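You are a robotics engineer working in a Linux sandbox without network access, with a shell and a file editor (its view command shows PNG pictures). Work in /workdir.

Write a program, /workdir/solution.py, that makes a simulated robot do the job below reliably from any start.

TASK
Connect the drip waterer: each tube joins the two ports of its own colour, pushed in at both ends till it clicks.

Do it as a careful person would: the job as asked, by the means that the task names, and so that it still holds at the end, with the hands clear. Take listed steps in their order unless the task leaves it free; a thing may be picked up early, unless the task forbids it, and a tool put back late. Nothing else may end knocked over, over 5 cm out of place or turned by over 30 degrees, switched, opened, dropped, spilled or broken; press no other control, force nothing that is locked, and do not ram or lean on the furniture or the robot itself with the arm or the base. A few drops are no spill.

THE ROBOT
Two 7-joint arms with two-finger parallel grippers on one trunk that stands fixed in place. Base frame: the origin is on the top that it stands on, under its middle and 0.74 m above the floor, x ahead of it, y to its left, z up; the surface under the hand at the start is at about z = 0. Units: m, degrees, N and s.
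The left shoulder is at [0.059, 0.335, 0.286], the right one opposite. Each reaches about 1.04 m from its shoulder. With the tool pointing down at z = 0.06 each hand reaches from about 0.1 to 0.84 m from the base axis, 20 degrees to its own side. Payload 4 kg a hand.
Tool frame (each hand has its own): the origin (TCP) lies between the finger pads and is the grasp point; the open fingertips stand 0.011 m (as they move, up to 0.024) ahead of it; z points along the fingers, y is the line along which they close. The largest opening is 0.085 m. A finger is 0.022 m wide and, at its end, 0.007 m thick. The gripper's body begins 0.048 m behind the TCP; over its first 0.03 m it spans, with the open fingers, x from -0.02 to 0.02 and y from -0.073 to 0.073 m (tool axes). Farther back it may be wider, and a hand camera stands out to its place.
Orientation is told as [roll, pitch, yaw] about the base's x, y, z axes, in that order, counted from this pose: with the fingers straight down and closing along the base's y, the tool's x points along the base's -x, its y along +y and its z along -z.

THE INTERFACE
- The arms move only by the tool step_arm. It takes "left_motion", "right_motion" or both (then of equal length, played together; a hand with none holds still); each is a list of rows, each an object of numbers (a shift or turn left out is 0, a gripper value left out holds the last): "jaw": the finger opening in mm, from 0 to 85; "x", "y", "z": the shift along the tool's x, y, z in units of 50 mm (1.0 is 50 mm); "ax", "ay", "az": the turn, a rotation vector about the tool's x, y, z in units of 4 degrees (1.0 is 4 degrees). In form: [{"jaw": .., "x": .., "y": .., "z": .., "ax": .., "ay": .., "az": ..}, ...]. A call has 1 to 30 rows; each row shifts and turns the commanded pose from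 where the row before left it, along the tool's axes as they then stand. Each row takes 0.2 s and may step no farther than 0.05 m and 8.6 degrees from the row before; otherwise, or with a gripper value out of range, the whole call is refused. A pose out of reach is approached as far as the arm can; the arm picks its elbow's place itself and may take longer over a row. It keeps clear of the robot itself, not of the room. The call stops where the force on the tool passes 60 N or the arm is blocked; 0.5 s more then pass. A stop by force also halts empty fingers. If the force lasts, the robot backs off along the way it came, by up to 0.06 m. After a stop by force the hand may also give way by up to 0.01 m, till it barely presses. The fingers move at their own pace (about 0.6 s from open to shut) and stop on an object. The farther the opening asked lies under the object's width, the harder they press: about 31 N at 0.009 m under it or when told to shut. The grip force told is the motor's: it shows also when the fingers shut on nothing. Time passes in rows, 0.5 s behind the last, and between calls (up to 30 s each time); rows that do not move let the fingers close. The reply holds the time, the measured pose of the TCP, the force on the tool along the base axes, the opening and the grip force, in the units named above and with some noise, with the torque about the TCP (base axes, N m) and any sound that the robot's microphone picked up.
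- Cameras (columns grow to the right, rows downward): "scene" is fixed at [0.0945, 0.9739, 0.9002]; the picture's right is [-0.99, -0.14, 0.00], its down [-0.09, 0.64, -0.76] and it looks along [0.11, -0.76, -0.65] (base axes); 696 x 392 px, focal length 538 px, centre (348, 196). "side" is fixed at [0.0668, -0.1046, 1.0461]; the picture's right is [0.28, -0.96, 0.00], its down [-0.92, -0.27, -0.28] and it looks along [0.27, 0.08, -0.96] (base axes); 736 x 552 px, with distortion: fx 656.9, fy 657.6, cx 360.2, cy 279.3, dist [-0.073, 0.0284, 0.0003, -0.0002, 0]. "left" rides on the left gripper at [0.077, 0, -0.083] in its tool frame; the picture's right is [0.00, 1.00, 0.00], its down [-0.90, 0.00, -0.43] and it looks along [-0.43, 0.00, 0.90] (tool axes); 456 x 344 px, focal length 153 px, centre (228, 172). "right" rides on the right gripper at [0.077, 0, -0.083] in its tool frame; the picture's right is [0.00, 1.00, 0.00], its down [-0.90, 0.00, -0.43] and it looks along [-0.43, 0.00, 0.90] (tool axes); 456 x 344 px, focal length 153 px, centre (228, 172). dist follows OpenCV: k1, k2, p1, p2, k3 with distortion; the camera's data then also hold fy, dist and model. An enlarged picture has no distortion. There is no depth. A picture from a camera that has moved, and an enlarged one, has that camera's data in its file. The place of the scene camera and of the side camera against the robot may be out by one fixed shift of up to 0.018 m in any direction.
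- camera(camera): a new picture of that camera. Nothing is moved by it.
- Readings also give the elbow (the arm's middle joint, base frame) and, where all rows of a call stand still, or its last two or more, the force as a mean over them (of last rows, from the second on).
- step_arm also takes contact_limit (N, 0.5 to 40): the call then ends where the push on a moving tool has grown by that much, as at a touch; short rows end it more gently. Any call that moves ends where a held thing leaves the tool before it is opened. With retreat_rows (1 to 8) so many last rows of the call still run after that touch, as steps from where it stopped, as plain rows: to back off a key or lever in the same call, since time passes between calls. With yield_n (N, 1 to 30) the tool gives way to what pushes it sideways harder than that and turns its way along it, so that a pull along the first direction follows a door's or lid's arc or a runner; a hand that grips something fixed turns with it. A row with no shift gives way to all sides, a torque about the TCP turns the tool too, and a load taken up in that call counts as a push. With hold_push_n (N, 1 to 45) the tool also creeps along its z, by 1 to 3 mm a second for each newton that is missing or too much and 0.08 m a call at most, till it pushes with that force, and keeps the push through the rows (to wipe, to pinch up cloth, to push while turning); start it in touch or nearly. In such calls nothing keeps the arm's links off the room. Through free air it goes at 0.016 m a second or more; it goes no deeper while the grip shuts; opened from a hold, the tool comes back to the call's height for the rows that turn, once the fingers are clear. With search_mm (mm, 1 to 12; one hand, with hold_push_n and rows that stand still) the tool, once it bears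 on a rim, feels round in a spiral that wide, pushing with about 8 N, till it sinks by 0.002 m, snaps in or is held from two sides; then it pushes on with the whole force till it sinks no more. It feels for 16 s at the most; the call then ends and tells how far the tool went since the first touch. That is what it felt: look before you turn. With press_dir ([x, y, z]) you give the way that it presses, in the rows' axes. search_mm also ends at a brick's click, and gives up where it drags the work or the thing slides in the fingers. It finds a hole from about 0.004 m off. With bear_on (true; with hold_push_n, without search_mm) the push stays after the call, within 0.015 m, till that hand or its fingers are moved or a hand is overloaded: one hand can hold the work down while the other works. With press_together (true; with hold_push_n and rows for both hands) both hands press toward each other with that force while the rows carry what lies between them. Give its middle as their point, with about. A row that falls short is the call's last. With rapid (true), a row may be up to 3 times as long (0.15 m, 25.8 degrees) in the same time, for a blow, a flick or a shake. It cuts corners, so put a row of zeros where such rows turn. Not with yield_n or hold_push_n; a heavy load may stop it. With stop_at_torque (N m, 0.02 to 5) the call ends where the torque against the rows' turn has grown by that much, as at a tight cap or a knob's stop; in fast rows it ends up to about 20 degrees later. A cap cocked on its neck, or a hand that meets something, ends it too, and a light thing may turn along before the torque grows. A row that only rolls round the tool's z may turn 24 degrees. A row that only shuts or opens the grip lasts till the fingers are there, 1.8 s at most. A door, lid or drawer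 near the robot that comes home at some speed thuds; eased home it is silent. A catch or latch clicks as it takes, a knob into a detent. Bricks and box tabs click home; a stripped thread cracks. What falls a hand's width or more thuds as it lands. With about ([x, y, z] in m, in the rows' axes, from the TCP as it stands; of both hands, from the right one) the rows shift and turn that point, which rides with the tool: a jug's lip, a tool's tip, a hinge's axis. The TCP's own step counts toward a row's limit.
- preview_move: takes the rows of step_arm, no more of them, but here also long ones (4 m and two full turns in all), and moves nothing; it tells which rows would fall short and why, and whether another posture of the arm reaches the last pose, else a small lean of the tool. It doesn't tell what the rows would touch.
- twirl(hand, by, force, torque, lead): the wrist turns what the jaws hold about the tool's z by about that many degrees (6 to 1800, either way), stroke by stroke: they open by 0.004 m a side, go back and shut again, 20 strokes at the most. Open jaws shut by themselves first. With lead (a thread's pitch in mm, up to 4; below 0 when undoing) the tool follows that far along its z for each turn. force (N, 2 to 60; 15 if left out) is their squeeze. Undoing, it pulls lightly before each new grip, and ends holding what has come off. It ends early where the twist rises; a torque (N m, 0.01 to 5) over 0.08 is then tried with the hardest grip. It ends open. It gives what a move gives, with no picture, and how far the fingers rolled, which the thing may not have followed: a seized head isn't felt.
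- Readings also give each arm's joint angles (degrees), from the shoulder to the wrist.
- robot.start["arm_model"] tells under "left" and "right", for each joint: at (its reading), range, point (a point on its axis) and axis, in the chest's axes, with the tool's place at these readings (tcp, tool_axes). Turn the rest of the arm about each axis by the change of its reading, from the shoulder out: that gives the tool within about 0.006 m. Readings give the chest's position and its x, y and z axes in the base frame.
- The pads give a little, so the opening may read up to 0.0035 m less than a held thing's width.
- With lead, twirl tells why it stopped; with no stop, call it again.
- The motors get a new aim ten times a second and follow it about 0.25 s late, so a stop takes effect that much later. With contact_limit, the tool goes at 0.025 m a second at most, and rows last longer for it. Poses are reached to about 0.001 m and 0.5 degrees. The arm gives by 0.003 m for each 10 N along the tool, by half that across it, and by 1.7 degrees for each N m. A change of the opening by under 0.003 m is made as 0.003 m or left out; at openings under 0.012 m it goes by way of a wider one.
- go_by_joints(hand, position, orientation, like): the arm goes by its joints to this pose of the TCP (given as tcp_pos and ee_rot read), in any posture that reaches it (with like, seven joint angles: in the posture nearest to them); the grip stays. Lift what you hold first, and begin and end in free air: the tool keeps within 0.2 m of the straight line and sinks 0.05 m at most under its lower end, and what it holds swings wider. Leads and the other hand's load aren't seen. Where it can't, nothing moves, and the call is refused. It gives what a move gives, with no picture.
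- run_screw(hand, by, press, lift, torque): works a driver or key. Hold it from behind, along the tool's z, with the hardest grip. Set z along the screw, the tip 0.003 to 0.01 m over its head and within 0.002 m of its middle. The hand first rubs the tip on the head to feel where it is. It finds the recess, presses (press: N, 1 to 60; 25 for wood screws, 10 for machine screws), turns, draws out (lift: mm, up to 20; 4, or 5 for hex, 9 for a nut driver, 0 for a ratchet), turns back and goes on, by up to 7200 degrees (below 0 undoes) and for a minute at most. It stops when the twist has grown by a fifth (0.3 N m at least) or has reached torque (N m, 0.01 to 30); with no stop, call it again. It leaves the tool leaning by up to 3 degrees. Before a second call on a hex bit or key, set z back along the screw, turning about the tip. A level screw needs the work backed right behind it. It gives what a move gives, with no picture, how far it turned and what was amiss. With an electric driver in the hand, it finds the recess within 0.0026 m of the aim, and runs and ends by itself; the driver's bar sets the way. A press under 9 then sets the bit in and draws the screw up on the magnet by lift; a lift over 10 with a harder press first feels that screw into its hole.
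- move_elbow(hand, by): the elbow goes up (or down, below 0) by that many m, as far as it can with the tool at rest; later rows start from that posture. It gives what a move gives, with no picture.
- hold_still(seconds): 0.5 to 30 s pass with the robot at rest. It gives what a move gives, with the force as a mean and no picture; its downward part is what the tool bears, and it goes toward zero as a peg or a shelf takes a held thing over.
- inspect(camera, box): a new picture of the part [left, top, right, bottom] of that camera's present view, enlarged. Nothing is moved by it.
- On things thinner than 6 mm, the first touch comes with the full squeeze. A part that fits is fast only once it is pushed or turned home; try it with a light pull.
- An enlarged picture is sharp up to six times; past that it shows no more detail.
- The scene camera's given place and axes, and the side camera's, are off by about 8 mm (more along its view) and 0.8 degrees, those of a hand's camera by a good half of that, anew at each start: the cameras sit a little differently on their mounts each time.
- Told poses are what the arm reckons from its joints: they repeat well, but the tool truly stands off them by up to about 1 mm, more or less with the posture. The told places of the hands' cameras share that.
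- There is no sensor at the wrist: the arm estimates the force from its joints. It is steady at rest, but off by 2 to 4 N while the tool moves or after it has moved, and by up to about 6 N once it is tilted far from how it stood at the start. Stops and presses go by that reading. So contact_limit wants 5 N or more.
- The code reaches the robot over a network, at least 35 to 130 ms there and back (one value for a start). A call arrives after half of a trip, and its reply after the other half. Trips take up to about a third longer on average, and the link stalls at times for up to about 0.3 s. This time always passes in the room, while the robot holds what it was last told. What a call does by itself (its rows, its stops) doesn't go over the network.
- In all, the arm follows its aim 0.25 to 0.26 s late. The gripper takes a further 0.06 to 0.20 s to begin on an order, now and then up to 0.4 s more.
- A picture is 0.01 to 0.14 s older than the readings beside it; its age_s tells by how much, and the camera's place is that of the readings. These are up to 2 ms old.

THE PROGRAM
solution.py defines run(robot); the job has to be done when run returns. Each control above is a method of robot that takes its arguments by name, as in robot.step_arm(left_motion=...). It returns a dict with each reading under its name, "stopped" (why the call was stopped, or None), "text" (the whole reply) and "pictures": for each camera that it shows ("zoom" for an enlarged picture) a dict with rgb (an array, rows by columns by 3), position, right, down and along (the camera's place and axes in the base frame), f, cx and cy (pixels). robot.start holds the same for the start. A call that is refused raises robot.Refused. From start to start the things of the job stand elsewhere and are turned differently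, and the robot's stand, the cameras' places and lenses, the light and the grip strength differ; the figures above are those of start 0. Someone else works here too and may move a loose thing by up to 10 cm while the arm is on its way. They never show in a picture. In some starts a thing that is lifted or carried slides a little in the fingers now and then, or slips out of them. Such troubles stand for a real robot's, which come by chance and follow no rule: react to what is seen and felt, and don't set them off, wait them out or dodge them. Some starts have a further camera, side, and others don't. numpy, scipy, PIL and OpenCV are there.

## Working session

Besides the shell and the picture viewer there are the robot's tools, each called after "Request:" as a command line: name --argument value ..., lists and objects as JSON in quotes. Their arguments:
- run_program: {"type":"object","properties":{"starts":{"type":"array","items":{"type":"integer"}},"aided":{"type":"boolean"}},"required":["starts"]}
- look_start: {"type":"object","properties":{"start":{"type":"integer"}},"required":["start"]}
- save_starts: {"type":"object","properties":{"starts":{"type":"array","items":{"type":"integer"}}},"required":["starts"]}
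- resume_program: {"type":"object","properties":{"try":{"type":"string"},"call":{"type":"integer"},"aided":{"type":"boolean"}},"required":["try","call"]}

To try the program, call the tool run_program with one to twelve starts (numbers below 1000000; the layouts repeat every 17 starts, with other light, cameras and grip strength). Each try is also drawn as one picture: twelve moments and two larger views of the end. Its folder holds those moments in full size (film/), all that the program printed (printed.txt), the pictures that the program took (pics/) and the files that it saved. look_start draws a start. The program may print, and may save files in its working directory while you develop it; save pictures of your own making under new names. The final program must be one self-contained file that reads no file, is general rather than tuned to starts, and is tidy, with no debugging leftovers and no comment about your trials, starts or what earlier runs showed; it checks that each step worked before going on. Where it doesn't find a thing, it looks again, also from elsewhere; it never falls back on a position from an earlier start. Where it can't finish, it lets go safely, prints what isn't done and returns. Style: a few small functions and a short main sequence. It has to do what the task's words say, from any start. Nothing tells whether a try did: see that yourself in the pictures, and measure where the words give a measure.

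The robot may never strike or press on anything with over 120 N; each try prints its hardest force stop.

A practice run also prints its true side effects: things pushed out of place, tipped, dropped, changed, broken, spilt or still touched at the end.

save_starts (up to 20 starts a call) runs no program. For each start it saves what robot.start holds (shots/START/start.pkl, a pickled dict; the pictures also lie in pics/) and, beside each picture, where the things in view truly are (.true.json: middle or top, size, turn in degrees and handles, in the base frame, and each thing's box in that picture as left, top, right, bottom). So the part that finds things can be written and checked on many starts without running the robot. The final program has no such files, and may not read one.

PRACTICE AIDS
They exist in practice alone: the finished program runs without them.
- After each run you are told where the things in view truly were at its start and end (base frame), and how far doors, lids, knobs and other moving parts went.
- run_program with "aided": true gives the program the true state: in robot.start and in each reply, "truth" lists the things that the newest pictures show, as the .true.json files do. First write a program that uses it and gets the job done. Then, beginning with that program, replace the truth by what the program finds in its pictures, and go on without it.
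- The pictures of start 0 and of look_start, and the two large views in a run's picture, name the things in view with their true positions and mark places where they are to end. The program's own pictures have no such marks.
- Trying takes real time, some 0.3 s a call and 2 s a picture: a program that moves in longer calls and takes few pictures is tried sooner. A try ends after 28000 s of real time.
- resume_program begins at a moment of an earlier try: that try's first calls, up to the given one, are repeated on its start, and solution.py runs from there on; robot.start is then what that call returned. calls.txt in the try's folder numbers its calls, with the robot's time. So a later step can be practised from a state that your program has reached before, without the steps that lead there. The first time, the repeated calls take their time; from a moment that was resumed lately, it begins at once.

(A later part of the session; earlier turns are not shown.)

```bash
cd /workdir && sed -n 205,430p p3.py
```

```text
                    spot = centre + behind @ frame(turn)
                    if np.linalg.norm(spot - anchor) < leash and is_allowed(spot):
                        crowding = self.view.sample(others, centre + patch @ frame(end.yaw + turn)).mean()
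                        cost = distance + abs(turn) / 900 + abs(centre[0] - 0.34) / 2 + abs(centre[1]) / 4 + 3 * crowding
                        options.append((cost, turn, centre))
        return [option[1:] for option in sorted(options, key=lambda option: option[0])]

    def resting_place(self, grasp, end, station, is_allowed=lambda spot: True):
        """Where an end that is held with this grasp can be laid down so that it is easy to take: (end, place, lean), or None."""
        others, behind = self.others(end.colour), (grasp.point - end.centre) * [1, 1, 0]
        taker, costs = self.taker(station, end.colour)
        for turn, centre in self.open_spots(grasp, end, station, is_allowed)[:200] if taker else ():
            laid, lean = End(end.colour, centre, end.yaw + turn), (grasp.lean[0] + turn, np.clip(grasp.lean[1], -10, 28), 0)
            place = grip_place(centre + behind @ frame(turn), lean, COUPLER_JAW, grasp.floor)
            if (not crowded(self.view, others, centre, laid.yaw, COUPLER_RADIUS, COUPLER_JAW + 8)
                    and self.trouble(grasp.arm, [place], lean) < 0.9
                    and self.plan_pick(taker, laid, costs).cost < min(costs.values()) + 0.9):
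                log("   rest at", centre[:2], round(laid.yaw))  #D
                return laid, place, lean
        return None

    def roomier_poses(self, planter):
        """For each small turn of a planter, the place within a little way of its home that leaves a hand most room at its ports."""
        def merit(pose):
            hands = [(HAND - [0, 0, 0.022]) @ attitude(pose[2], 12, roll).T for roll in (0, -12 * outward)]
            room = min(max(self.gap(hand + planter.port(colour, pose) - back * heading(pose[2]), planter) for hand in hands)
                       for colour in planter.open_ports() for back in (0.02, 0.046))
            return min(room, 0.025) - np.linalg.norm(planter.at([0.065, 0, 0], pose) - middle) / 10

        def is_clear(pose):
            return (planter.at(outline, pose)[:, 0].max() < farthest
                    and all(self.gap(planter.at(outline, p), planter) > 0.003 for p in np.linspace(planter.pose, pose, 6)[1:]))

        footprint = lattice(np.linspace(0, 0.13, 14), np.linspace(-0.08, 0.08, 17), [0.03])
        outline = np.array([p for p in footprint if p[0] in (0, 0.13) or abs(p[1]) == 0.08])
        farthest = max(s.at(lattice(*zip(*s.boxes()[0])))[:, 0].max() for s in self.stations) + 0.016
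        outward, middle = np.sign(planter.pose[1]), planter.at([0.065, 0, 0], planter.home)
        for yaw in planter.home[2] - outward * np.arange(0, 25, 4):
            poses = [np.r_[(middle + way * heading(outward * bearing) - 0.065 * heading(yaw))[:2], yaw]
                     for way in (0.02, 0.03, 0.042) for bearing in range(70, 141, 10)]
            yield from sorted(filter(is_clear, poses), key=merit)[-1:]

    def service_cost(self, station, pose):
        """What the most awkward open port of a station would cost the hand that serves it, were the station at this pose."""
        now, station.pose = station.pose, pose
        costs = [min(np.mean([self.plan_push(arm, station, colour, tilt).cost for tilt in TILTS[:2]]) + 0.6 * rank
                     for rank, arm in enumerate(self.hands_for(station, colour))) for colour in station.open_ports()]
        station.pose = now
        return max(costs, default=0)

    def plan_nudge(self, planter):
        """How a hand can slide a hemmed-in planter to where its ports can be served: (arm, start, goal), or None.

        It takes the front end of the outer rim and leans away from the leaves, differently at each try.
        """
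        if planter.failures["nudge"] == len(RIM_GRIPS) or self.service_cost(planter, planter.pose) < 1.6:
            return None
        arm, (depth, tilt) = self.arms[int(planter.pose[1] < 0)], RIM_GRIPS[planter.failures["nudge"]]
        rim = [depth, arm.side * RIM_OFFSET, SOIL_HEIGHT]
        options = [(self.service_cost(planter, pose) + abs(abs(pose[2] - planter.home[2]) - 14) / 50, pose)
                   for pose in self.roomier_poses(planter)]
        log("   nudge options", [(round(p[2]), round(c, 2)) for c, p in options])  #D
        for cost, pose in sorted(options, key=lambda option: option[0]):
            for turn, sign in (0, 1), (180, -1):
                leans = [(arm.natural(p[2] + turn), sign * tilt, 0) for p in (planter.pose, pose)]
                way = [(grip_place(planter.at(rim, p), lean, RIM_JAW, SOIL_HEIGHT - 0.001), lean)
                       for p, lean in zip((planter.pose, pose), leans)]
                if cost < np.inf and all(self.trouble(arm, [place], lean, planter) <= 1 for place, lean in way):
                    log("   nudge from", planter.pose, "to", pose, np.round(leans[0]))  #D
                    self.goal = pose  #D
                    return arm, *way
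        return None


# ---------------------------------------------------------------- handling a coupler

def clasp(arm, centre, lean, jaw, floor=0.0):
    """Grip a coupler just behind its middle; returns how it sits in the fingers."""
    arm.grip(grip_place(centre - 0.002 * heading(lean[0]), lean, jaw, floor), lean, jaw, 2 * COUPLER_RADIUS, 0.0012)
    return Hold(arm.axes.T @ (centre - arm.place) * [1, 0, 1], lean[1])


def regrip(arm, end, lean):
    """Take a firm grip on a coupler that has just been set down; it stays between the fingers so that it can't spring away."""
    arm.jaw(LOOSE_JAW)
    arm.glide(grip_place(end.centre, arm.lean, LOOSE_JAW), contact_limit=8)
    arm.rest(0.5)
    likely = end.centre + 0.005 * heading(end.yaw)
    near, match = fit_coupler(arm.look(likely, 4), end.colour, likely)
    ahead, aside, _ = frame(end.yaw) @ (near.centre - end.centre)
    log("   caged", round(ahead * 1000, 1), round(aside * 1000, 1), round((near.yaw - end.yaw + 180) % 360 - 180), round(match, 2))  #D
    if match < 0.6 or abs(ahead) > 0.014 or abs(aside) > 0.005:
        raise Setback("the coupler has got away from between the fingers")
    return clasp(arm, end.centre + ahead * heading(end.yaw), lean, LOOSE_JAW)


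def check_hold(arm, hold):
    hold, match = sight_hold(arm.look(arm.place + arm.axes @ hold.offset, 6), arm.place, arm.axes, hold)
    if match < 0.4:
        raise Setback("the coupler is not seen in the fingers")
    return hold


def review_hold(arm, hold):
    """How a coupler that is still on the table sits in the fingers: (hold, match, how far ahead of its expected place)."""
    centre = arm.place + arm.axes @ hold.offset
    view = arm.look(centre, 6)
    seen, match = sight_hold(view, arm.place, arm.axes, hold)
    return seen, match, (view.onto(view.project(arm.place + arm.axes @ seen.offset), centre, UP) - centre) @ heading(arm.lean[0])


def press(arm, seat, ahead):
    """Push the held coupler on past its seat, and farther if it has not clicked; if its stem meets the rim, feel for the socket.

    A hand that leans back dips as it gives to the load, which would wedge the stem, so the push is aimed a little upward.
    """
    clicks = arm.clicks
    arm.glide(seat - 0.005 * ahead, pace=0.001, contact_limit=8)
    short = (seat - arm.place) @ ahead
    log("   in", np.round(frame(arm.lean[0]) @ (arm.place - seat) * 1000, 1), arm.force, "RIM" * int(short > STEM_LENGTH - 0.002))  #D
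    if short > STEM_LENGTH - 0.002:
        arm.step([{}] * 3, hold_push_n=18, search_mm=5, press_dir=(arm.axes.T @ ahead).tolist())
        return
    way, aim = ahead + 0.6 * np.tan(np.radians(arm.lean[1])) * UP, arm.place
    for depth in short + 0.005, 0.004:
        aim = aim + depth * way
        if arm.glide(arm.place + depth * way, pace=0.0015, contact_limit=24)["stopped"]:
            return
        log("   full", np.round(frame(arm.lean[0]) @ (arm.place - seat) * 1000, 1), arm.force, "" if arm.clicks > clicks else "MORE")  #D
        if arm.clicks > clicks:
            break
    arm.glide(arm.place - (aim - arm.place))


def push_home(arm, hold, station, colour):
    """Push the held coupler into the port before it; tells whether it clicked and bore a light pull, and draws it out if not."""
    lean, ahead, clicks = arm.lean, heading(arm.lean[0]), arm.clicks
    port = sight_socket(arm.look(station.port(colour), 6), colour, station.port(colour), lean[0], lean[2])
    if port is None:
        raise Setback(f"the {colour} port is not where it was")
    seat = port - COUPLER_HALF * ahead - attitude(*lean) @ hold.offset
    arm.glide(seat - (STEM_LENGTH + 0.005) * ahead, lean)
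    arm.rest(0.5)
    arm.glide(seat - (STEM_LENGTH + 0.002) * ahead, lean)
    press(arm, seat, ahead)
    log("   pushed", np.round(frame(lean[0]) @ (arm.place - seat) * 1000, 1), arm.force, "snap" if arm.clicks > clicks else None)  #D
    if arm.opening < 0.01:
        raise Setback(f"the {colour} coupler slipped out of the fingers")
    home = arm.place
    arm.glide(home - 0.004 * ahead)
    log("   pulled", round((home - arm.place) @ ahead * 1000, 1), round(arm.force @ ahead, 1))  #D
    if arm.clicks > clicks and (home - arm.place) @ ahead < 0.002:
        return True
    arm.look(arm.place + arm.axes @ hold.offset, 6)  #D
    arm.draw_out(seat - STAND_OFF * ahead)
    return False


# ---------------------------------------------------------------- the job

class Job:
    """The steps that change the table. One arm works while the other is parked."""

    def __init__(self, robot):
        self.arm, self.idle = Arm(robot, "left"), 0
        self.table = Table([self.arm, Arm(robot, "right")])

    # Looking

    def use(self, arm):
        if arm is not self.arm:
            self.arm.park()
        self.arm = arm
        if not arm.calibrated:
            self.calibrate(arm)

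    def look_over(self):
        if self.arm.popped:
            self.table.doubtful = [(station, colour) for station in self.table.stations for colour in sorted(station.joined)]
            self.arm.popped = False
        if self.table.pump.pose is None:
            self.find_pump()
        self.use(self.arm)
        self.survey()

    def overlook(self, lookout):
        self.arm.fly(lookout, [0, 12, 0], 0.2)
        self.arm.rest()
        return self.arm.panorama()

    def find_pump(self):
        self.table.arms[1].park()
        for lookout in LOOKOUTS:
            pose, colours = locate(self.overlook(lookout), self.table.pump)
            if len(colours) >= 3:
                self.table.pump.pose = pose
                return
        raise Setback("the pump was not found")

    def calibrate(self, arm):
        """Measure how the camera sits on the hand, from the pump's rings and from the fingers themselves."""
        pump, views = self.table.pump, []
        middle = pump.at([0, 0, PORT_HEIGHT])
        arm.fly(middle + [-0.16, 0, 0.22], [0, 15, 0], 0.2)
        arm.jaw(15)
        tips = arm.place + arm.axes @ [0.011, 0, 0.012]
        fingers = arm.look(tips, 6)
        arm.jaw(85)
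        for yaw, tilt, back, up in PUMP_VIEWS:
            yaw += pump.pose[2]
            arm.fly(middle - back * heading(yaw) + up * UP, [yaw, tilt, 0])
            arm.rest(0.8)
            views.append(arm.look(middle, 2.4))
        arm.fly(middle + [-0.12, 0, 0.2], [0, 15, 0])
        arm.mount, pump.pose = fit_mount(views, pump, (fingers, tips))
        arm.calibrated = True

    def survey(self):
        """Find the open ports and the loose couplers, looking from further places while any is missing."""
        table, seen, found = self.table, set(), []
        for lookout in LOOKOUTS:
            view = self.overlook(lookout)
            if lookout is LOOKOUTS[0]:
                table.view = view
                table.hanging = [(s, c) for s, c in table.open_ports() if s.failures[c] and plug_cover(view, s, c) > 0.7]
            self.check_plugs(view)
```

```bash
cd /workdir && sed -n 1,270p p1.py
```

```text
"""Connect the drip waterer: push both couplers of every tube into the two ports of its colour.

Lengths are in metres and angles in degrees. A lean is (yaw, tilt, roll) of a hand; a pose is (x, y, yaw).
"""
import copy
import itertools
from collections import Counter, namedtuple
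from contextlib import contextmanager

import cv2
import numpy as np
from scipy import ndimage
from scipy.optimize import least_squares, minimize
from scipy.spatial.transform import Rotation

UP = np.array([0.0, 0.0, 1.0])
FINGERS_DOWN = np.diag([-1.0, 1.0, -1.0])
# Hue and its spread for each tube, shortest first, so that later tubes lie round the earlier ones.
HUES = {"white": None, "yellow": (52, 15), "blue": (223, 16), "green": (131, 25), "red": (0, 12)}
PORT_HEIGHT, RING_OUTER, RING_INNER = 0.036, 0.0147, 0.0059
COUPLER_RADIUS, COUPLER_HALF, STEM_LENGTH, TUBE_RADIUS = 0.0075, 0.012, 0.011, 0.003
RIM_OFFSET, RIM_WIDTH, SOIL_HEIGHT = 0.076, 0.008, 0.0685

End = namedtuple("End", "colour centre yaw")
# How a coupler sits in the fingers: its middle in the tool's axes, and the tilt of the hand at which it is level.
Hold = namedtuple("Hold", "offset tilt")


class Setback(Exception):
    """A step did not work; the hand lets go and the job is looked over again."""


# ---------------------------------------------------------------- geometry

def heading(yaw):
    return np.array([np.cos(np.radians(yaw)), np.sin(np.radians(yaw)), 0.0])


def frame(yaw):
    """Rows: ahead, left and up for something that faces along yaw."""
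    return np.array([heading(yaw), heading(yaw + 90), UP])


def attitude(yaw, tilt, roll):
    """Tool axes for a hand that faces along yaw, leans back by tilt and rolls about that heading."""
    return Rotation.from_euler("yxz", [-tilt, roll, yaw], degrees=True).as_matrix() @ FINGERS_DOWN


def ramp(x, zero, one):
    return np.clip((x - zero) / (one - zero), 0, 1)


def lattice(*axes):
    return np.stack(np.meshgrid(*axes, indexing="ij"), -1).reshape(-1, len(axes))


def circles(yaw, radii, angles):
    """Points (angles by radii by 3) on upright circles that face along yaw; angle 0 is the top."""
    angles = np.radians(angles)[:, None]
    return (np.cos(angles) * UP - np.sin(angles) * heading(yaw + 90))[:, None] * np.asarray(radii)[:, None]


def barrel(*sections):
    """Corners of an eight-sided body along x, from its (x, half width) sections."""
    angles = np.radians(np.arange(22.5, 360, 45))
    return np.array([[x, r * 1.082 * np.cos(a), r * 1.082 * np.sin(a)] for x, r in sections for a in angles])


BODY = barrel((-0.012, 0.0065), (-0.011, 0.0075), (0.011, 0.0075), (0.012, 0.0065))
BOOT = barrel((-0.020, 0.0037), (-0.012, 0.0046))
STEM = barrel((0.012, 0.0028), (0.022, 0.0028), (0.023, 0.002))
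TAIL = barrel((-0.040, 0.008), (-0.020, 0.0037))


def facet_edges():
    """The edges of a coupler that show from behind, and last three lines across its smooth top, as pairs of points."""
    def rim(x, radius, first=-67.5, last=67.5):
        angles = np.radians(np.arange(first, last + 1, 45))
        return np.c_[np.full(len(angles), x), radius * np.sin(angles), radius * np.cos(angles)]

    rear, front = rim(-0.011, 0.0081), rim(0.011, 0.0081)
    flanks = [rim(-0.011, 0.0081, 112.5, 157.5), rim(-0.011, 0.0081, -157.5, -112.5)]
    boot = [rim(-0.02, 0.0039, -45, 45), rim(-0.02, 0.0039, 80, 125), rim(-0.02, 0.0039, -125, -80)]
    lines = [rear, front, (rear[1], front[1]), (rear[2], front[2]), *flanks, rim(-0.012, 0.007), *boot, rim(-0.008, 0.0081)]
    return np.array([pair for line in lines for pair in zip(line, line[1:])])


EDGES = facet_edges()


class Station:
    """A thing with ports. Its pose is that of the middle of the face that bears them, looking into it."""

    def __init__(self, name, ports, blocks, least_tilt=10, fixed=False):
        self.name, self.ports, self.least_tilt, self.fixed = name, ports, least_tilt, fixed
        self.blocks = [((near, -half, 0), (far, half, top)) for near, far, half, top in blocks]
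        self.joined, self.failures = set(), Counter()
        self.pose = self.home = None
        self.handled = False

    def open_ports(self):
        return [colour for colour in self.ports if colour not in self.joined]

    def update(self, pose, colours):
        """Take over a newly seen pose if the station has moved; home is where it stood before the robot moved it."""
        moved = np.inf if self.pose is None else max(np.linalg.norm(self.port(c, pose) - self.port(c)) for c in colours)
        if moved > 0.025 and not self.handled:
            self.home = pose
        if not self.fixed and (moved > 0.004 or abs(pose[2] - self.pose[2]) > 1.5):
            log("  ", self.name, "at", pose, "was", self.pose, "" if self.handled or moved < 0.015 or moved > 1 else "SOMEONE")  #D
            self.pose = pose
        self.handled = False

    def at(self, local, pose=None):
        """Points given in this station's own axes, as places in the room."""
        x, y, yaw = self.pose if pose is None else pose
        return np.asarray(local) @ frame(yaw) + [x, y, 0]

    def port(self, colour, pose=None):
        return self.at([0, self.ports[colour], PORT_HEIGHT], pose)

    def boxes(self):
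        plugs = [((-0.032, self.ports[c] - COUPLER_RADIUS, PORT_HEIGHT - COUPLER_RADIUS),
                  (0, self.ports[c] + COUPLER_RADIUS, PORT_HEIGHT + COUPLER_RADIUS)) for c in self.joined]
        return np.array(self.blocks + plugs)

    def gap(self, points, pose=None):
        """The least distance from these points to the station; below zero where one is inside."""
        x, y, yaw = self.pose if pose is None else pose
        local = ((points - [x, y, 0]) @ frame(yaw).T)[:, None]
        boxes = self.boxes()
        beyond = np.maximum(boxes[:, 0] - local, local - boxes[:, 1])
        return (np.linalg.norm(np.maximum(beyond, 0), axis=-1) + np.minimum(beyond.max(-1), 0)).min()


def make_stations():
    """The kit: where each port sits to the left of its face's middle, and blocks (near, far, half width, top)."""
    planter = [(0, 0.13, 0.08, 0.075), (0.03, 0.13, 0.08, 0.155)]
    return [Station("pump", {"white": 0.08, "blue": 0.04, "red": 0.0, "green": -0.04, "yellow": -0.08},
                    [(0, 0.075, 0.104, 0.072)], fixed=True),
            Station("canister", {"white": 0.0}, [(0, 0.23, 0.055, 0.128), (0.01, 0.21, 0.025, 0.166)], least_tilt=25),
            Station("left planter", {"red": 0.04, "blue": -0.04}, planter),
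            Station("right planter", {"yellow": 0.04, "green": -0.04}, planter)]


# ---------------------------------------------------------------- seeing

def values_at(image, pixels):
    """An image's values between its pixels; zero outside it."""
    flat = np.resize((pixels - 0.5).astype(np.float32), (pixels.size // 2048 + 1, 1024, 2))
    values = cv2.remap(np.asarray(image, np.float32), flat, None, cv2.INTER_LINEAR)
    return values.reshape(-1, *image.shape[2:])[:pixels.size // 2].reshape(pixels.shape[:-1] + image.shape[2:])


def white_balance(rgb):
    """The gains that undo a hand camera's dimness and colour cast, judged by the bluish black gripper in its picture."""
    pixels = rgb[len(rgb) * 3 // 4:].reshape(-1, 3).astype(np.float32)
    dark = pixels[np.argsort(pixels.sum(1))][len(pixels) // 7:len(pixels) * 3 // 7]
    gains = np.float32([1.015, 1.0, 1.1]) / (dark.mean(0) + 0.1)
    return gains / gains.min() * np.float32(np.clip(90 / (np.median(rgb[:len(rgb) // 2]) + 1), 1, 3))


class View:
    """A hand camera's picture, with its pose corrected for how the camera sits on its mount."""

    def __init__(self, picture, mount):
        self.picture, self.rgb, self.tints = picture, picture["rgb"], {}
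        told = np.column_stack([picture["right"], picture["down"], picture["along"]])
        self.origin = picture["position"] + told @ mount[:3]
        self.axes = (Rotation.from_matrix(told) * Rotation.from_rotvec(mount[3:])).as_matrix()
        self.f, self.centre = picture["f"], np.array([picture["cx"], picture["cy"]])

    def project(self, points):
        local = (points - self.origin) @ self.axes
        return self.centre + self.f * local[..., :2] / np.maximum(local[..., 2:], 1e-3)

    def onto(self, pixels, point, normal):
        """Where the rays through these pixels meet a plane."""
        flat = (pixels - self.centre) / self.f
        rays = np.concatenate([flat, np.ones_like(flat[..., :1])], -1) @ self.axes.T
        return self.origin + rays * ((point - self.origin) @ normal / (rays @ normal))[..., None]

    def sample(self, image, points):
        """Values of an image of this view at points in the room."""
        return values_at(image, self.project(points))

    def tint(self, colour):
        """How much each pixel looks like this colour, from 0 to 1."""
        if not self.tints:
            smooth = cv2.GaussianBlur(np.minimum(self.rgb / 255, 1), (0, 0), 0.7)
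            hue, saturation, value = cv2.split(cv2.cvtColor(smooth, cv2.COLOR_RGB2HSV))
            for name, band in HUES.items():
                if band is None:
                    self.tints[name] = ramp(saturation, 0.28, 0.18) * ramp(value, 0.25, 0.40)
                else:
                    off = np.abs((hue - band[0] + 180) % 360 - 180)
                    self.tints[name] = ramp(off, band[1] + 3, band[1] - 3) * ramp(saturation, 0.25, 0.42) * ramp(value, 0.06, 0.12)
        return self.tints[colour]

    def blank(self, station):
        """Take a station out of the tints, so that it is not mistaken for anything else."""
        for (low, high), colour in itertools.product(station.boxes(), HUES):
            corners = self.project(station.at(lattice(*zip(low - 0.002, high + 0.002))))
            cv2.fillConvexPoly(self.tint(colour), cv2.convexHull(corners.astype(np.int32)), 0)

    def mended(self):
        """A copy in which each tint is filled in where another tube lies across it."""
        view, disc = copy.copy(self), cv2.getStructuringElement(cv2.MORPH_ELLIPSE, (15, 15))
        coloured = cv2.dilate(tube_map(self, HUES), np.ones((3, 3)))
        view.tints = {c: np.minimum(cv2.morphologyEx(tube_map(self, [c]), cv2.MORPH_CLOSE, disc), coloured) for c in HUES}
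        return view


def spot_rings(view, colour):
    """The centres of what may be open ports of this colour in a picture, the likeliest first."""
    tint = view.tint(colour)
    places = lattice(np.arange(0.3, 0.72, 0.002), np.arange(-0.48, 0.48, 0.002), [PORT_HEIGHT])
    places = places[(view.sample(tint, places[:, None] + [0.01 * UP, -0.01 * UP]) > 0.3).all(1)]
    places = places[view.sample(view.rgb, places).max(1) < 0.8 * view.sample(view.rgb, places + 0.01 * UP).max(1)]
    if len(places) == 0:
        return []
    scores = np.zeros(len(places))
    for yaw in range(-30, 31, 10):
        points = places[:, None, None] + circles(yaw, [0.002, 0.0085, 0.012, 0.019], np.arange(0, 360, 30))
        rgb, coloured = view.sample(view.rgb, points), view.sample(tint, points)
        paint = np.median(rgb[:, :, 1:3], (1, 2), keepdims=True) + 1
        alike = (coloured * ramp(np.linalg.norm(rgb - paint, axis=-1) / np.linalg.norm(paint, axis=-1), 0.35, 0.15)).mean(1)
        scores = np.maximum(scores, coloured[..., 1:3].mean((1, 2)) * (1 - alike[:, 0]) * (1 - alike[:, 3]))
    found = []
    while scores.max() > 0.55 and len(found) < 4:
        found.append(places[scores.argmax()])
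        scores[np.linalg.norm(places - found[-1], axis=1) < 0.02] = 0
    return found


def ring_edges(view, centre, yaw):
    """Pixels on the outer and inner rim of a port's ring, and the radius that each should have."""
    angles = np.arange(0, 360, 7.5)
    paint = np.median(view.sample(view.rgb, centre + circles(yaw, [0.009, 0.011], angles)), (0, 1))
    pixels, radii = [], []
    for radius, span in ((RING_OUTER, 0.0035), (RING_INNER, -0.002)):
        points = centre + circles(yaw, radius + np.linspace(-span, span, 41), angles)
        change = np.linalg.norm(view.sample(view.rgb, points) - paint, axis=-1)
        slope = ndimage.gaussian_filter1d(change, 2.5, axis=1, order=1)
        k = slope.argmax(1)
        sound = (k > 2) & (k < 38) & (change[:, 0] < 0.3 * np.linalg.norm(paint)) & (slope.max(1) > 0.8)
        pixels.append(view.project(points[np.arange(len(k)), k])[sound])
        radii.append(np.full(sound.sum(), radius))
    return np.concatenate(pixels), np.concatenate(radii)


def ring_misfit(view, edges, centre, yaw):
    """How far, in millimetres, each of these edge pixels lies off its rim."""
    return (np.linalg.norm(view.onto(edges[0], centre, heading(yaw)) - centre, axis=1) - edges[1]) * 1000


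def fit_rings(view, station, pose, centres):
    """A station's pose from the rims of its rings, given roughly as {colour: centre}, and the share of rim that fits.

    Blur makes a ring look narrower, so the radius of each rim is left a little free.
    """
    def misfit(x):
        rims = [ring_misfit(view, e, station.port(c, x[:3]), x[2]) - np.where(e[1] == RING_OUTER, x[3], x[4]) for c, e in edges.items()]
        return np.r_[np.concatenate(rims), x[3:] / 2]

    for _ in range(4):
        edges = {colour: ring_edges(view, centre, pose[2]) for colour, centre in centres.items()}
        if sum(len(radii) for _, radii in edges.values()) < 20:
            return pose, 0.0
        fit = least_squares(misfit, np.r_[pose, 0, 0], loss="soft_l1", f_scale=0.3, x_scale=[0.001, 0.001, 1, 1, 1])
```

```bash
cd /workdir && diff tmp/keep040/p3.py p3.py; cat tmp/rock.py | tail -60
```

```text
13c13,14
< TILTS, MOST_TILT, MOST_STEPS, SURE_MATCH = (10, 16, 22, 28), 30, 40, 0.72
---
> TILTS, MOST_PUSH_TILT, MOST_PICK_TILT = (10, 16, 22, 28), 30, 34
> MOST_STEPS, SURE_MATCH, SURE_HOLD = 40, 0.72, 0.58
96a98,103
>     def plan_level(self, arm, hold, station, colour):
>         """The lean at which a hand can bring its coupler up to a port level, or nearly; None if there is none."""
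>         tilts = np.clip(hold.tilt + np.array([0, -3, 3, -6, 6]), station.least_tilt, MOST_PUSH_TILT)
>         leans = (self.plan_push(arm, station, colour, tilt).lean for tilt in tilts if abs(tilt - hold.tilt) < 6.5)
>         return next(filter(None, leans), None)
> 
301,303c308,310
< def secure(arm, hold):
<     """See how a coupler that is still on the table sits in the fingers, and take it again if it is askew or too far along."""
<     centre, axis = arm.place + arm.axes @ hold.offset, heading(arm.lean[0])
---
> def review_hold(arm, hold):
>     """How a coupler that is still on the table sits in the fingers: (hold, match, how far ahead of its expected place)."""
>     centre = arm.place + arm.axes @ hold.offset
306,310c313
<     ahead = (view.onto(view.project(arm.place + arm.axes @ seen.offset), centre, UP) - centre) @ axis
<     if match > 0.58 and abs(ahead) < 0.004:
<         return seen
<     log("   again", round(ahead * 1000, 1), round(match, 2))  #D
<     return check_hold(arm, clasp(arm, centre + np.clip(ahead, -0.009, 0.009) * axis, arm.lean, LOOSE_JAW))
---
>     return seen, match, (view.onto(view.project(arm.place + arm.axes @ seen.offset), centre, UP) - centre) @ heading(arm.lean[0])
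314c317
<     """Push the held coupler on, a little past its seat; if its stem meets the rim, feel for the socket.
---
>     """Push the held coupler on past its seat, and farther if it has not clicked; if its stem meets the rim, feel for the socket.
317a321
>     clicks = arm.clicks
324,327c328,336
<     beyond = arm.place + (short + 0.005) * (ahead + 0.6 * np.tan(np.radians(arm.lean[1])) * UP)
<     if not arm.glide(beyond, pace=0.0015, contact_limit=24)["stopped"]:
<         log("   full", np.round(frame(arm.lean[0]) @ (arm.place - seat) * 1000, 1), arm.force)  #D
<         arm.glide(arm.place - (beyond - arm.place))
---
>     way, aim = ahead + 0.6 * np.tan(np.radians(arm.lean[1])) * UP, arm.place
>     for depth in short + 0.005, 0.004:
>         aim = aim + depth * way
>         if arm.glide(arm.place + depth * way, pace=0.0015, contact_limit=24)["stopped"]:
>             return
>         log("   full", np.round(frame(arm.lean[0]) @ (arm.place - seat) * 1000, 1), arm.force, "" if arm.clicks > clicks else "MORE")  #D
>         if arm.clicks > clicks:
>             break
>     arm.glide(arm.place - (aim - arm.place))
484c493,496
<         """Look closely at an end and take it from the table; returns how its coupler sits in the fingers, if that is what they hold."""
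---
>         """Look closely at an end and take it from the table; returns how its coupler sits in the fingers, if that is what they hold.
> 
>         The spot counts as awkward until the end has been plugged in from there.
>         """
496,498c508,525
<         hold = clasp(arm, near.centre, (lean[0] + turn, *lean[1:]), jaw, floor)
<         self.table.awkward.pop()
<         return hold
---
>         return clasp(arm, near.centre, (lean[0] + turn, *lean[1:]), jaw, floor)
> 
>     def secure(self, arm, hold, station, colour):
>         """See how a coupler just taken sits in the fingers, and take it again if it is askew, too far along or too pitched."""
>         seen, match, ahead = review_hold(arm, hold)
>         pitch = 0 if match < SURE_HOLD or self.table.plan_level(arm, seen, station, colour) else hold.tilt - seen.tilt
>         if match >= SURE_HOLD and abs(ahead) < 0.004 and not pitch:
>             return seen
>         log("   again", round(ahead * 1000, 1), round(match, 2), round(pitch, 1))  #D
>         centre = arm.place + arm.axes @ hold.offset + np.clip(ahead, -0.009, 0.009) * heading(arm.lean[0])
>         lean = (arm.lean[0], np.clip(hold.tilt + pitch, -10, MOST_PICK_TILT), arm.lean[2])
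>         if pitch and self.table.trouble(arm, [grip_place(centre, lean, LOOSE_JAW)], lean) > 1:
>             raise Setback("the coupler lies too steeply to be taken here")
>         seen, match, ahead = review_hold(arm, clasp(arm, centre, lean, LOOSE_JAW)._replace(tilt=lean[1] - pitch))
>         log("   anew", round(ahead * 1000, 1), round(match, 2), round(seen.tilt, 1))  #D
>         if match < max(0.4, SURE_HOLD - 0.03 * (1 + station.failures[colour])) or abs(ahead) > 0.009:
>             raise Setback("the coupler does not sit well in the fingers")
>         return seen
522,527c549,553
<         for off in 0, -3, 3, -6, 6:
<             tilt = np.clip(hold.tilt + off, station.least_tilt, MOST_TILT)
<             if abs(tilt - hold.tilt) < 6.5 and (lean := self.table.plan_push(arm, station, colour, tilt).lean):
<                 centre = station.port(colour) - (STAND_OFF + COUPLER_HALF) * heading(lean[0]) - 0.001 * UP
<                 return centre - attitude(*lean) @ hold.offset, lean
<         raise Setback("the coupler sits askew in the fingers")
---
>         lean = self.table.plan_level(arm, hold, station, colour)
>         if lean is None:
>             raise Setback("the coupler sits askew in the fingers")
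>         centre = station.port(colour) - (STAND_OFF + COUPLER_HALF) * heading(lean[0]) - 0.001 * UP
>         return centre - attitude(*lean) @ hold.offset, lean
566,567c592,593
<         """Plug in the coupler that a hand has just taken, or else lay it down again."""
<         origin = None, arm.place, arm.lean
---
>         """Plug in the coupler that a hand has just taken; where that fails after it was lifted, lay it down again."""
>         place, lean = arm.place, arm.lean
569c595
<             self.plug(arm, secure(arm, hold), station, colour)
---
>             self.plug(arm, self.secure(arm, hold, station, colour), station, colour)
573c599
<             if arm.opening > 0.01:
---
>             if arm.opening > 0.01 and arm.place[2] > place[2] + 0.01:
576c602
<                 self.lay_down(arm, *(rest or origin)[1:])
---
>                 self.lay_down(arm, *(rest[1:] if rest else (place, lean)))
577a604
>         self.table.awkward.pop()
import numpy as np
from scipy.spatial.transform import Rotation
def run(robot):
    r = robot.start
    name = min(("left", "right"), key=lambda h: r[h + "_tcp_pos"][2])
    axes = Rotation.from_euler("xyz", r[name + "_ee_rot"], degrees=True).as_matrix() @ np.diag([-1.0, 1, -1])
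    yaw = np.radians(r[name + "_ee_rot"][2]); ahead = np.array([np.cos(yaw), np.sin(yaw), 0]); side = np.array([-ahead[1], ahead[0], 0]); up = np.array([0, 0, 1.0])
    F = np.array([ahead, side, up])
    stem = np.array([0, 0, 0.0225]) + axes.T @ ahead * 0.019
    def tell(tag, r):
        a = Rotation.from_euler("xyz", r[name + "_ee_rot"], degrees=True).as_matrix() @ np.diag([-1.0, 1, -1])
        p = np.array(r[name + "_tcp_pos"]) + a @ stem
        tell.p0 = getattr(tell, "p0", p)
        print(tag, np.round(F @ (p - tell.p0) * 1000, 1), r[name + "_ee_rot"], np.round(F @ r[name + "_force"], 1), np.round(F @ r[name + "_torque"], 2), r.get("heard"), r["stopped"])
        return r.get("heard")
    tell("start", robot.hold_still(seconds=0.5))
    for label, axis in ("nose down", side), ("yaw left", up):
        total = 0
        for d in 1.5, 1.5, 1.5, -4.5, -1.5, -1.5, -1.5, 4.5:
            total += d
            row = dict(zip(("ax", "ay", "az"), (axes.T @ axis * d / 4).tolist()))
            if tell(f"{label} {total}", robot.step_arm(**{name + "_motion": [row]}, about=stem.tolist())):
                return
```

```bash
cd /workdir && python t_click.py 30 2>&1 | tail -40; cat t_click.py
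```

```text
('planter', 28.0) 35 noclick 8 rim 2 F 13.1 +- 3.4 x 0.6 +- 0.9
('pump', 10.0) 11 noclick 0 rim 1 F 11.0 +- 2.7 x 0.9 +- 0.5
('pump', 16.0) 132 noclick 0 rim 2 F 11.3 +- 2.0 x 0.7 +- 0.7
('pump', 22.0) 33 noclick 0 rim 2 F 11.5 +- 2.3 x 0.5 +- 0.6
('pump', 28.0) 59 noclick 2 rim 1 F 12.9 +- 2.3 x -0.1 +- 0.7
031_start102 ('green', 'pump', 'left', 16.0) 2 (array([ 1. , -0.1,  0. ]), array([-10.9,   1.4,   2.1])) False True
031_start108 ('white', 'canister', 'left', 28.0) 1 (array([-4.2,  0.1, -2. ]), array([-22.9,   2.1,   6.4])) False False
031_start108 ('white', 'canister', 'left', 28.0) 2 (array([ 0.1,  0. , -0.2]), array([-15.2,   3. ,   3.9])) False True
031_start108 ('red', 'left planter', 'left', 28.0) 1 (array([-3.2,  1.2, -1.8]), array([-20. ,  -2. ,   4.5])) False False
031_start108 ('red', 'left planter', 'left', 28.0) 2 (array([0. , 0.1, 0. ]), array([-14.1,  -0.2,   4.1])) False True
031_start113 ('yellow', 'right planter', 'right', 28.0) 1 None False False
031_start113 ('yellow', 'right planter', 'right', 28.0) 2 (array([-2.3,  0.5,  1.6]), array([-15. ,   2.1,   9.2])) False False
031_start114 ('red', 'left planter', 'left', 28.0) 1 (array([-3.1,  1.2, -1.6]), array([-19.8,  -1.8,   4.1])) False False
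031_start114 ('red', 'left planter', 'left', 28.0) 2 (array([ 1.1,  0.8, -0.6]), array([-11.1,  -1.3,   0.6])) False True
031_start118 ('blue', 'left planter', 'left', 28.0) 1 (array([-1.4, -0. ,  0.5]), array([-15.2,   1.4,   4.5])) False False
031_start118 ('blue', 'left planter', 'left', 28.0) 2 (array([1.4, 0. , 0.8]), array([-14.1,   1.9,   1.9])) False True
036_start127 ('blue', 'left planter', 'left', 22.0) 1 (array([-2. ,  0.2,  0.2]), array([-10.5,  -6.2,  -4.1])) False False
036_start127 ('blue', 'left planter', 'left', 22.0) 2 (array([ 1.1, -0. ,  0.8]), array([-7.6, -5.4, -2.6])) False True
036_start131 ('green', 'right planter', 'right', 16.0) 1 (array([-2.1,  0.3,  0.7]), array([-18. ,   5. ,   2.7])) False False
036_start131 ('green', 'right planter', 'right', 16.0) 2 (array([ 0.9, -0.1,  0. ]), array([-14.2,   2.8,   0.8])) False True
036_start135 ('blue', 'left planter', 'left', 28.0) 1 (array([-1.9, -0.8,  1.3]), array([-16.5,  -3. ,  -1.6])) False False
036_start135 ('blue', 'left planter', 'left', 28.0) 2 None True False
036_start138 ('white', 'canister', 'left', 28.0) 1 (array([-5.2, -1.4,  1.1]), array([-20.7,  -1.4,  -0.5])) False False
036_start138 ('white', 'canister', 'left', 28.0) 2 (array([ 0.5, -1.2,  1.4]), array([-14.2,  -0.8,   0.6])) False True
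039_start131 ('white', 'pump', 'right', 28.0) 1 (array([-1.2,  0.4,  1.8]), array([-13.6,  -1.9,  -0.6])) False False
039_start131 ('white', 'pump', 'right', 28.0) 2 (array([ 0.3, -0.2,  0.6]), array([-14.7,  -1.2,   2.3])) False True
039_start133 ('yellow', 'right planter', 'right', 22.0) 1 (array([-0.8, -0.1, -1. ]), array([-14.2,   1.4,  -3.7])) False False
039_start133 ('yellow', 'right planter', 'right', 22.0) 2 (array([ 1.8, -0.2, -0.1]), array([-9.3,  1.3, -3.1])) False True
039_start135 ('blue', 'left planter', 'left', 28.0) 1 (array([-2. , -1.5,  1.5]), array([-19. ,  -3.9,   2.6])) False False
039_start135 ('blue', 'left planter', 'left', 28.0) 2 (array([-1.2, -0.9,  1.4]), array([-17.1,  -2.4,  -1.9])) False False
042_start142 ('red', 'pump', 'right', 28.0) 1 (array([-1.8, -0.2, -0.4]), array([-10.3,   1.8,  -5.6])) False False
042_start142 ('red', 'pump', 'right', 28.0) 2 (array([2.2, 0. , 0.9]), array([-8.5, -1. , -4.4])) False True
042_start169 ('red', 'left planter', 'left', 28.0) 1 (array([-2.3,  0.3,  0.8]), array([-14.4,  -0.7,  -0.9])) False False
042_start169 ('red', 'left planter', 'left', 28.0) 2 (array([-1.8, -0.1,  0.7]), array([-13.2,  -1.1,   0.7])) False False
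048_start157 ('white', 'canister', 'left', 28.0) 1 (array([-0.5,  0.2,  1. ]), array([-23. ,   2.8,  -1.4])) False False
048_start157 ('white', 'canister', 'left', 28.0) 2 (array([-1.1, -0.5,  1.3]), array([-22.3,   3.7,   0. ])) False False
048_start157 ('white', 'canister', 'left', 28.0) 1 (array([0.7, 0.3, 0.2]), array([-19.1,   0.2,  -5.3])) False False
048_start157 ('white', 'canister', 'left', 28.0) 2 (array([-0.2, -0. ,  0.4]), array([-19.3,   0. ,  -2.3])) False False
048_start164 ('yellow', 'right planter', 'right', 28.0) 1 (array([-2.2,  0.7,  1.9]), array([-18.5,   3.8,  -3. ])) False False
048_start164 ('yellow', 'right planter', 'right', 28.0) 2 (array([-1.9,  0.8,  1.9]), array([-19.8,   2.2,   0.5])) False False
import re,glob,sys,numpy as np
rows=[]
for d in sorted(glob.glob('runs/0*')):
    n=int(d[5:8])
    if n<int(sys.argv[1]): continue
    try: L=open(d+'/printed.txt').read().split('\n')
    except: continue
    cur=None;full=None;hold=None;k=0
    for l in L:
        m=re.match(r'connect (\w+) .* to (.*) (left|right) \[ *(\S+) +(\S+) +(\S+?) *\]',l)
        if m: cur=(m[1],m[2],m[3],float(m[5]));k=0
        if l.startswith('reseat'): cur=None
        m=re.match(r'   full \[(.*?)\] \[(.*?)\]',l)
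        if m: full=(np.array(m[1].split(),float),np.array(m[2].split(),float))
        if l.startswith('   in'): full=None; rim='RIM' in l
        m=re.match(r'   pushed \[(.*?)\] \[(.*?)\] (\w+)',l)
        if m and cur:
            k+=1; rows.append((d[5:],cur,k,full,rim,m[3]=='snap'))
import collections
S=collections.defaultdict(list)
for r in rows:
    if r[2]==1: S[(r[1][1].split()[-1],r[1][3])].append(r)
for key in sorted(S):
    R=S[key]; F=[np.hypot(*r[3][1][:2]) for r in R if r[3] and r[5]]; X=[r[3][0][0] for r in R if r[3] and r[5]]
    print(key,len(R),'noclick',sum(not r[5] for r in R),'rim',sum(r[4] for r in R),'F %.1f +- %.1f'%(np.mean(F),np.std(F)),'x %.1f +- %.1f'%(np.mean(X),np.std(X)))
for r in rows:
    if not r[5] or r[2]>1: print(r[0],r[1],r[2],r[3],r[4],r[5])
```

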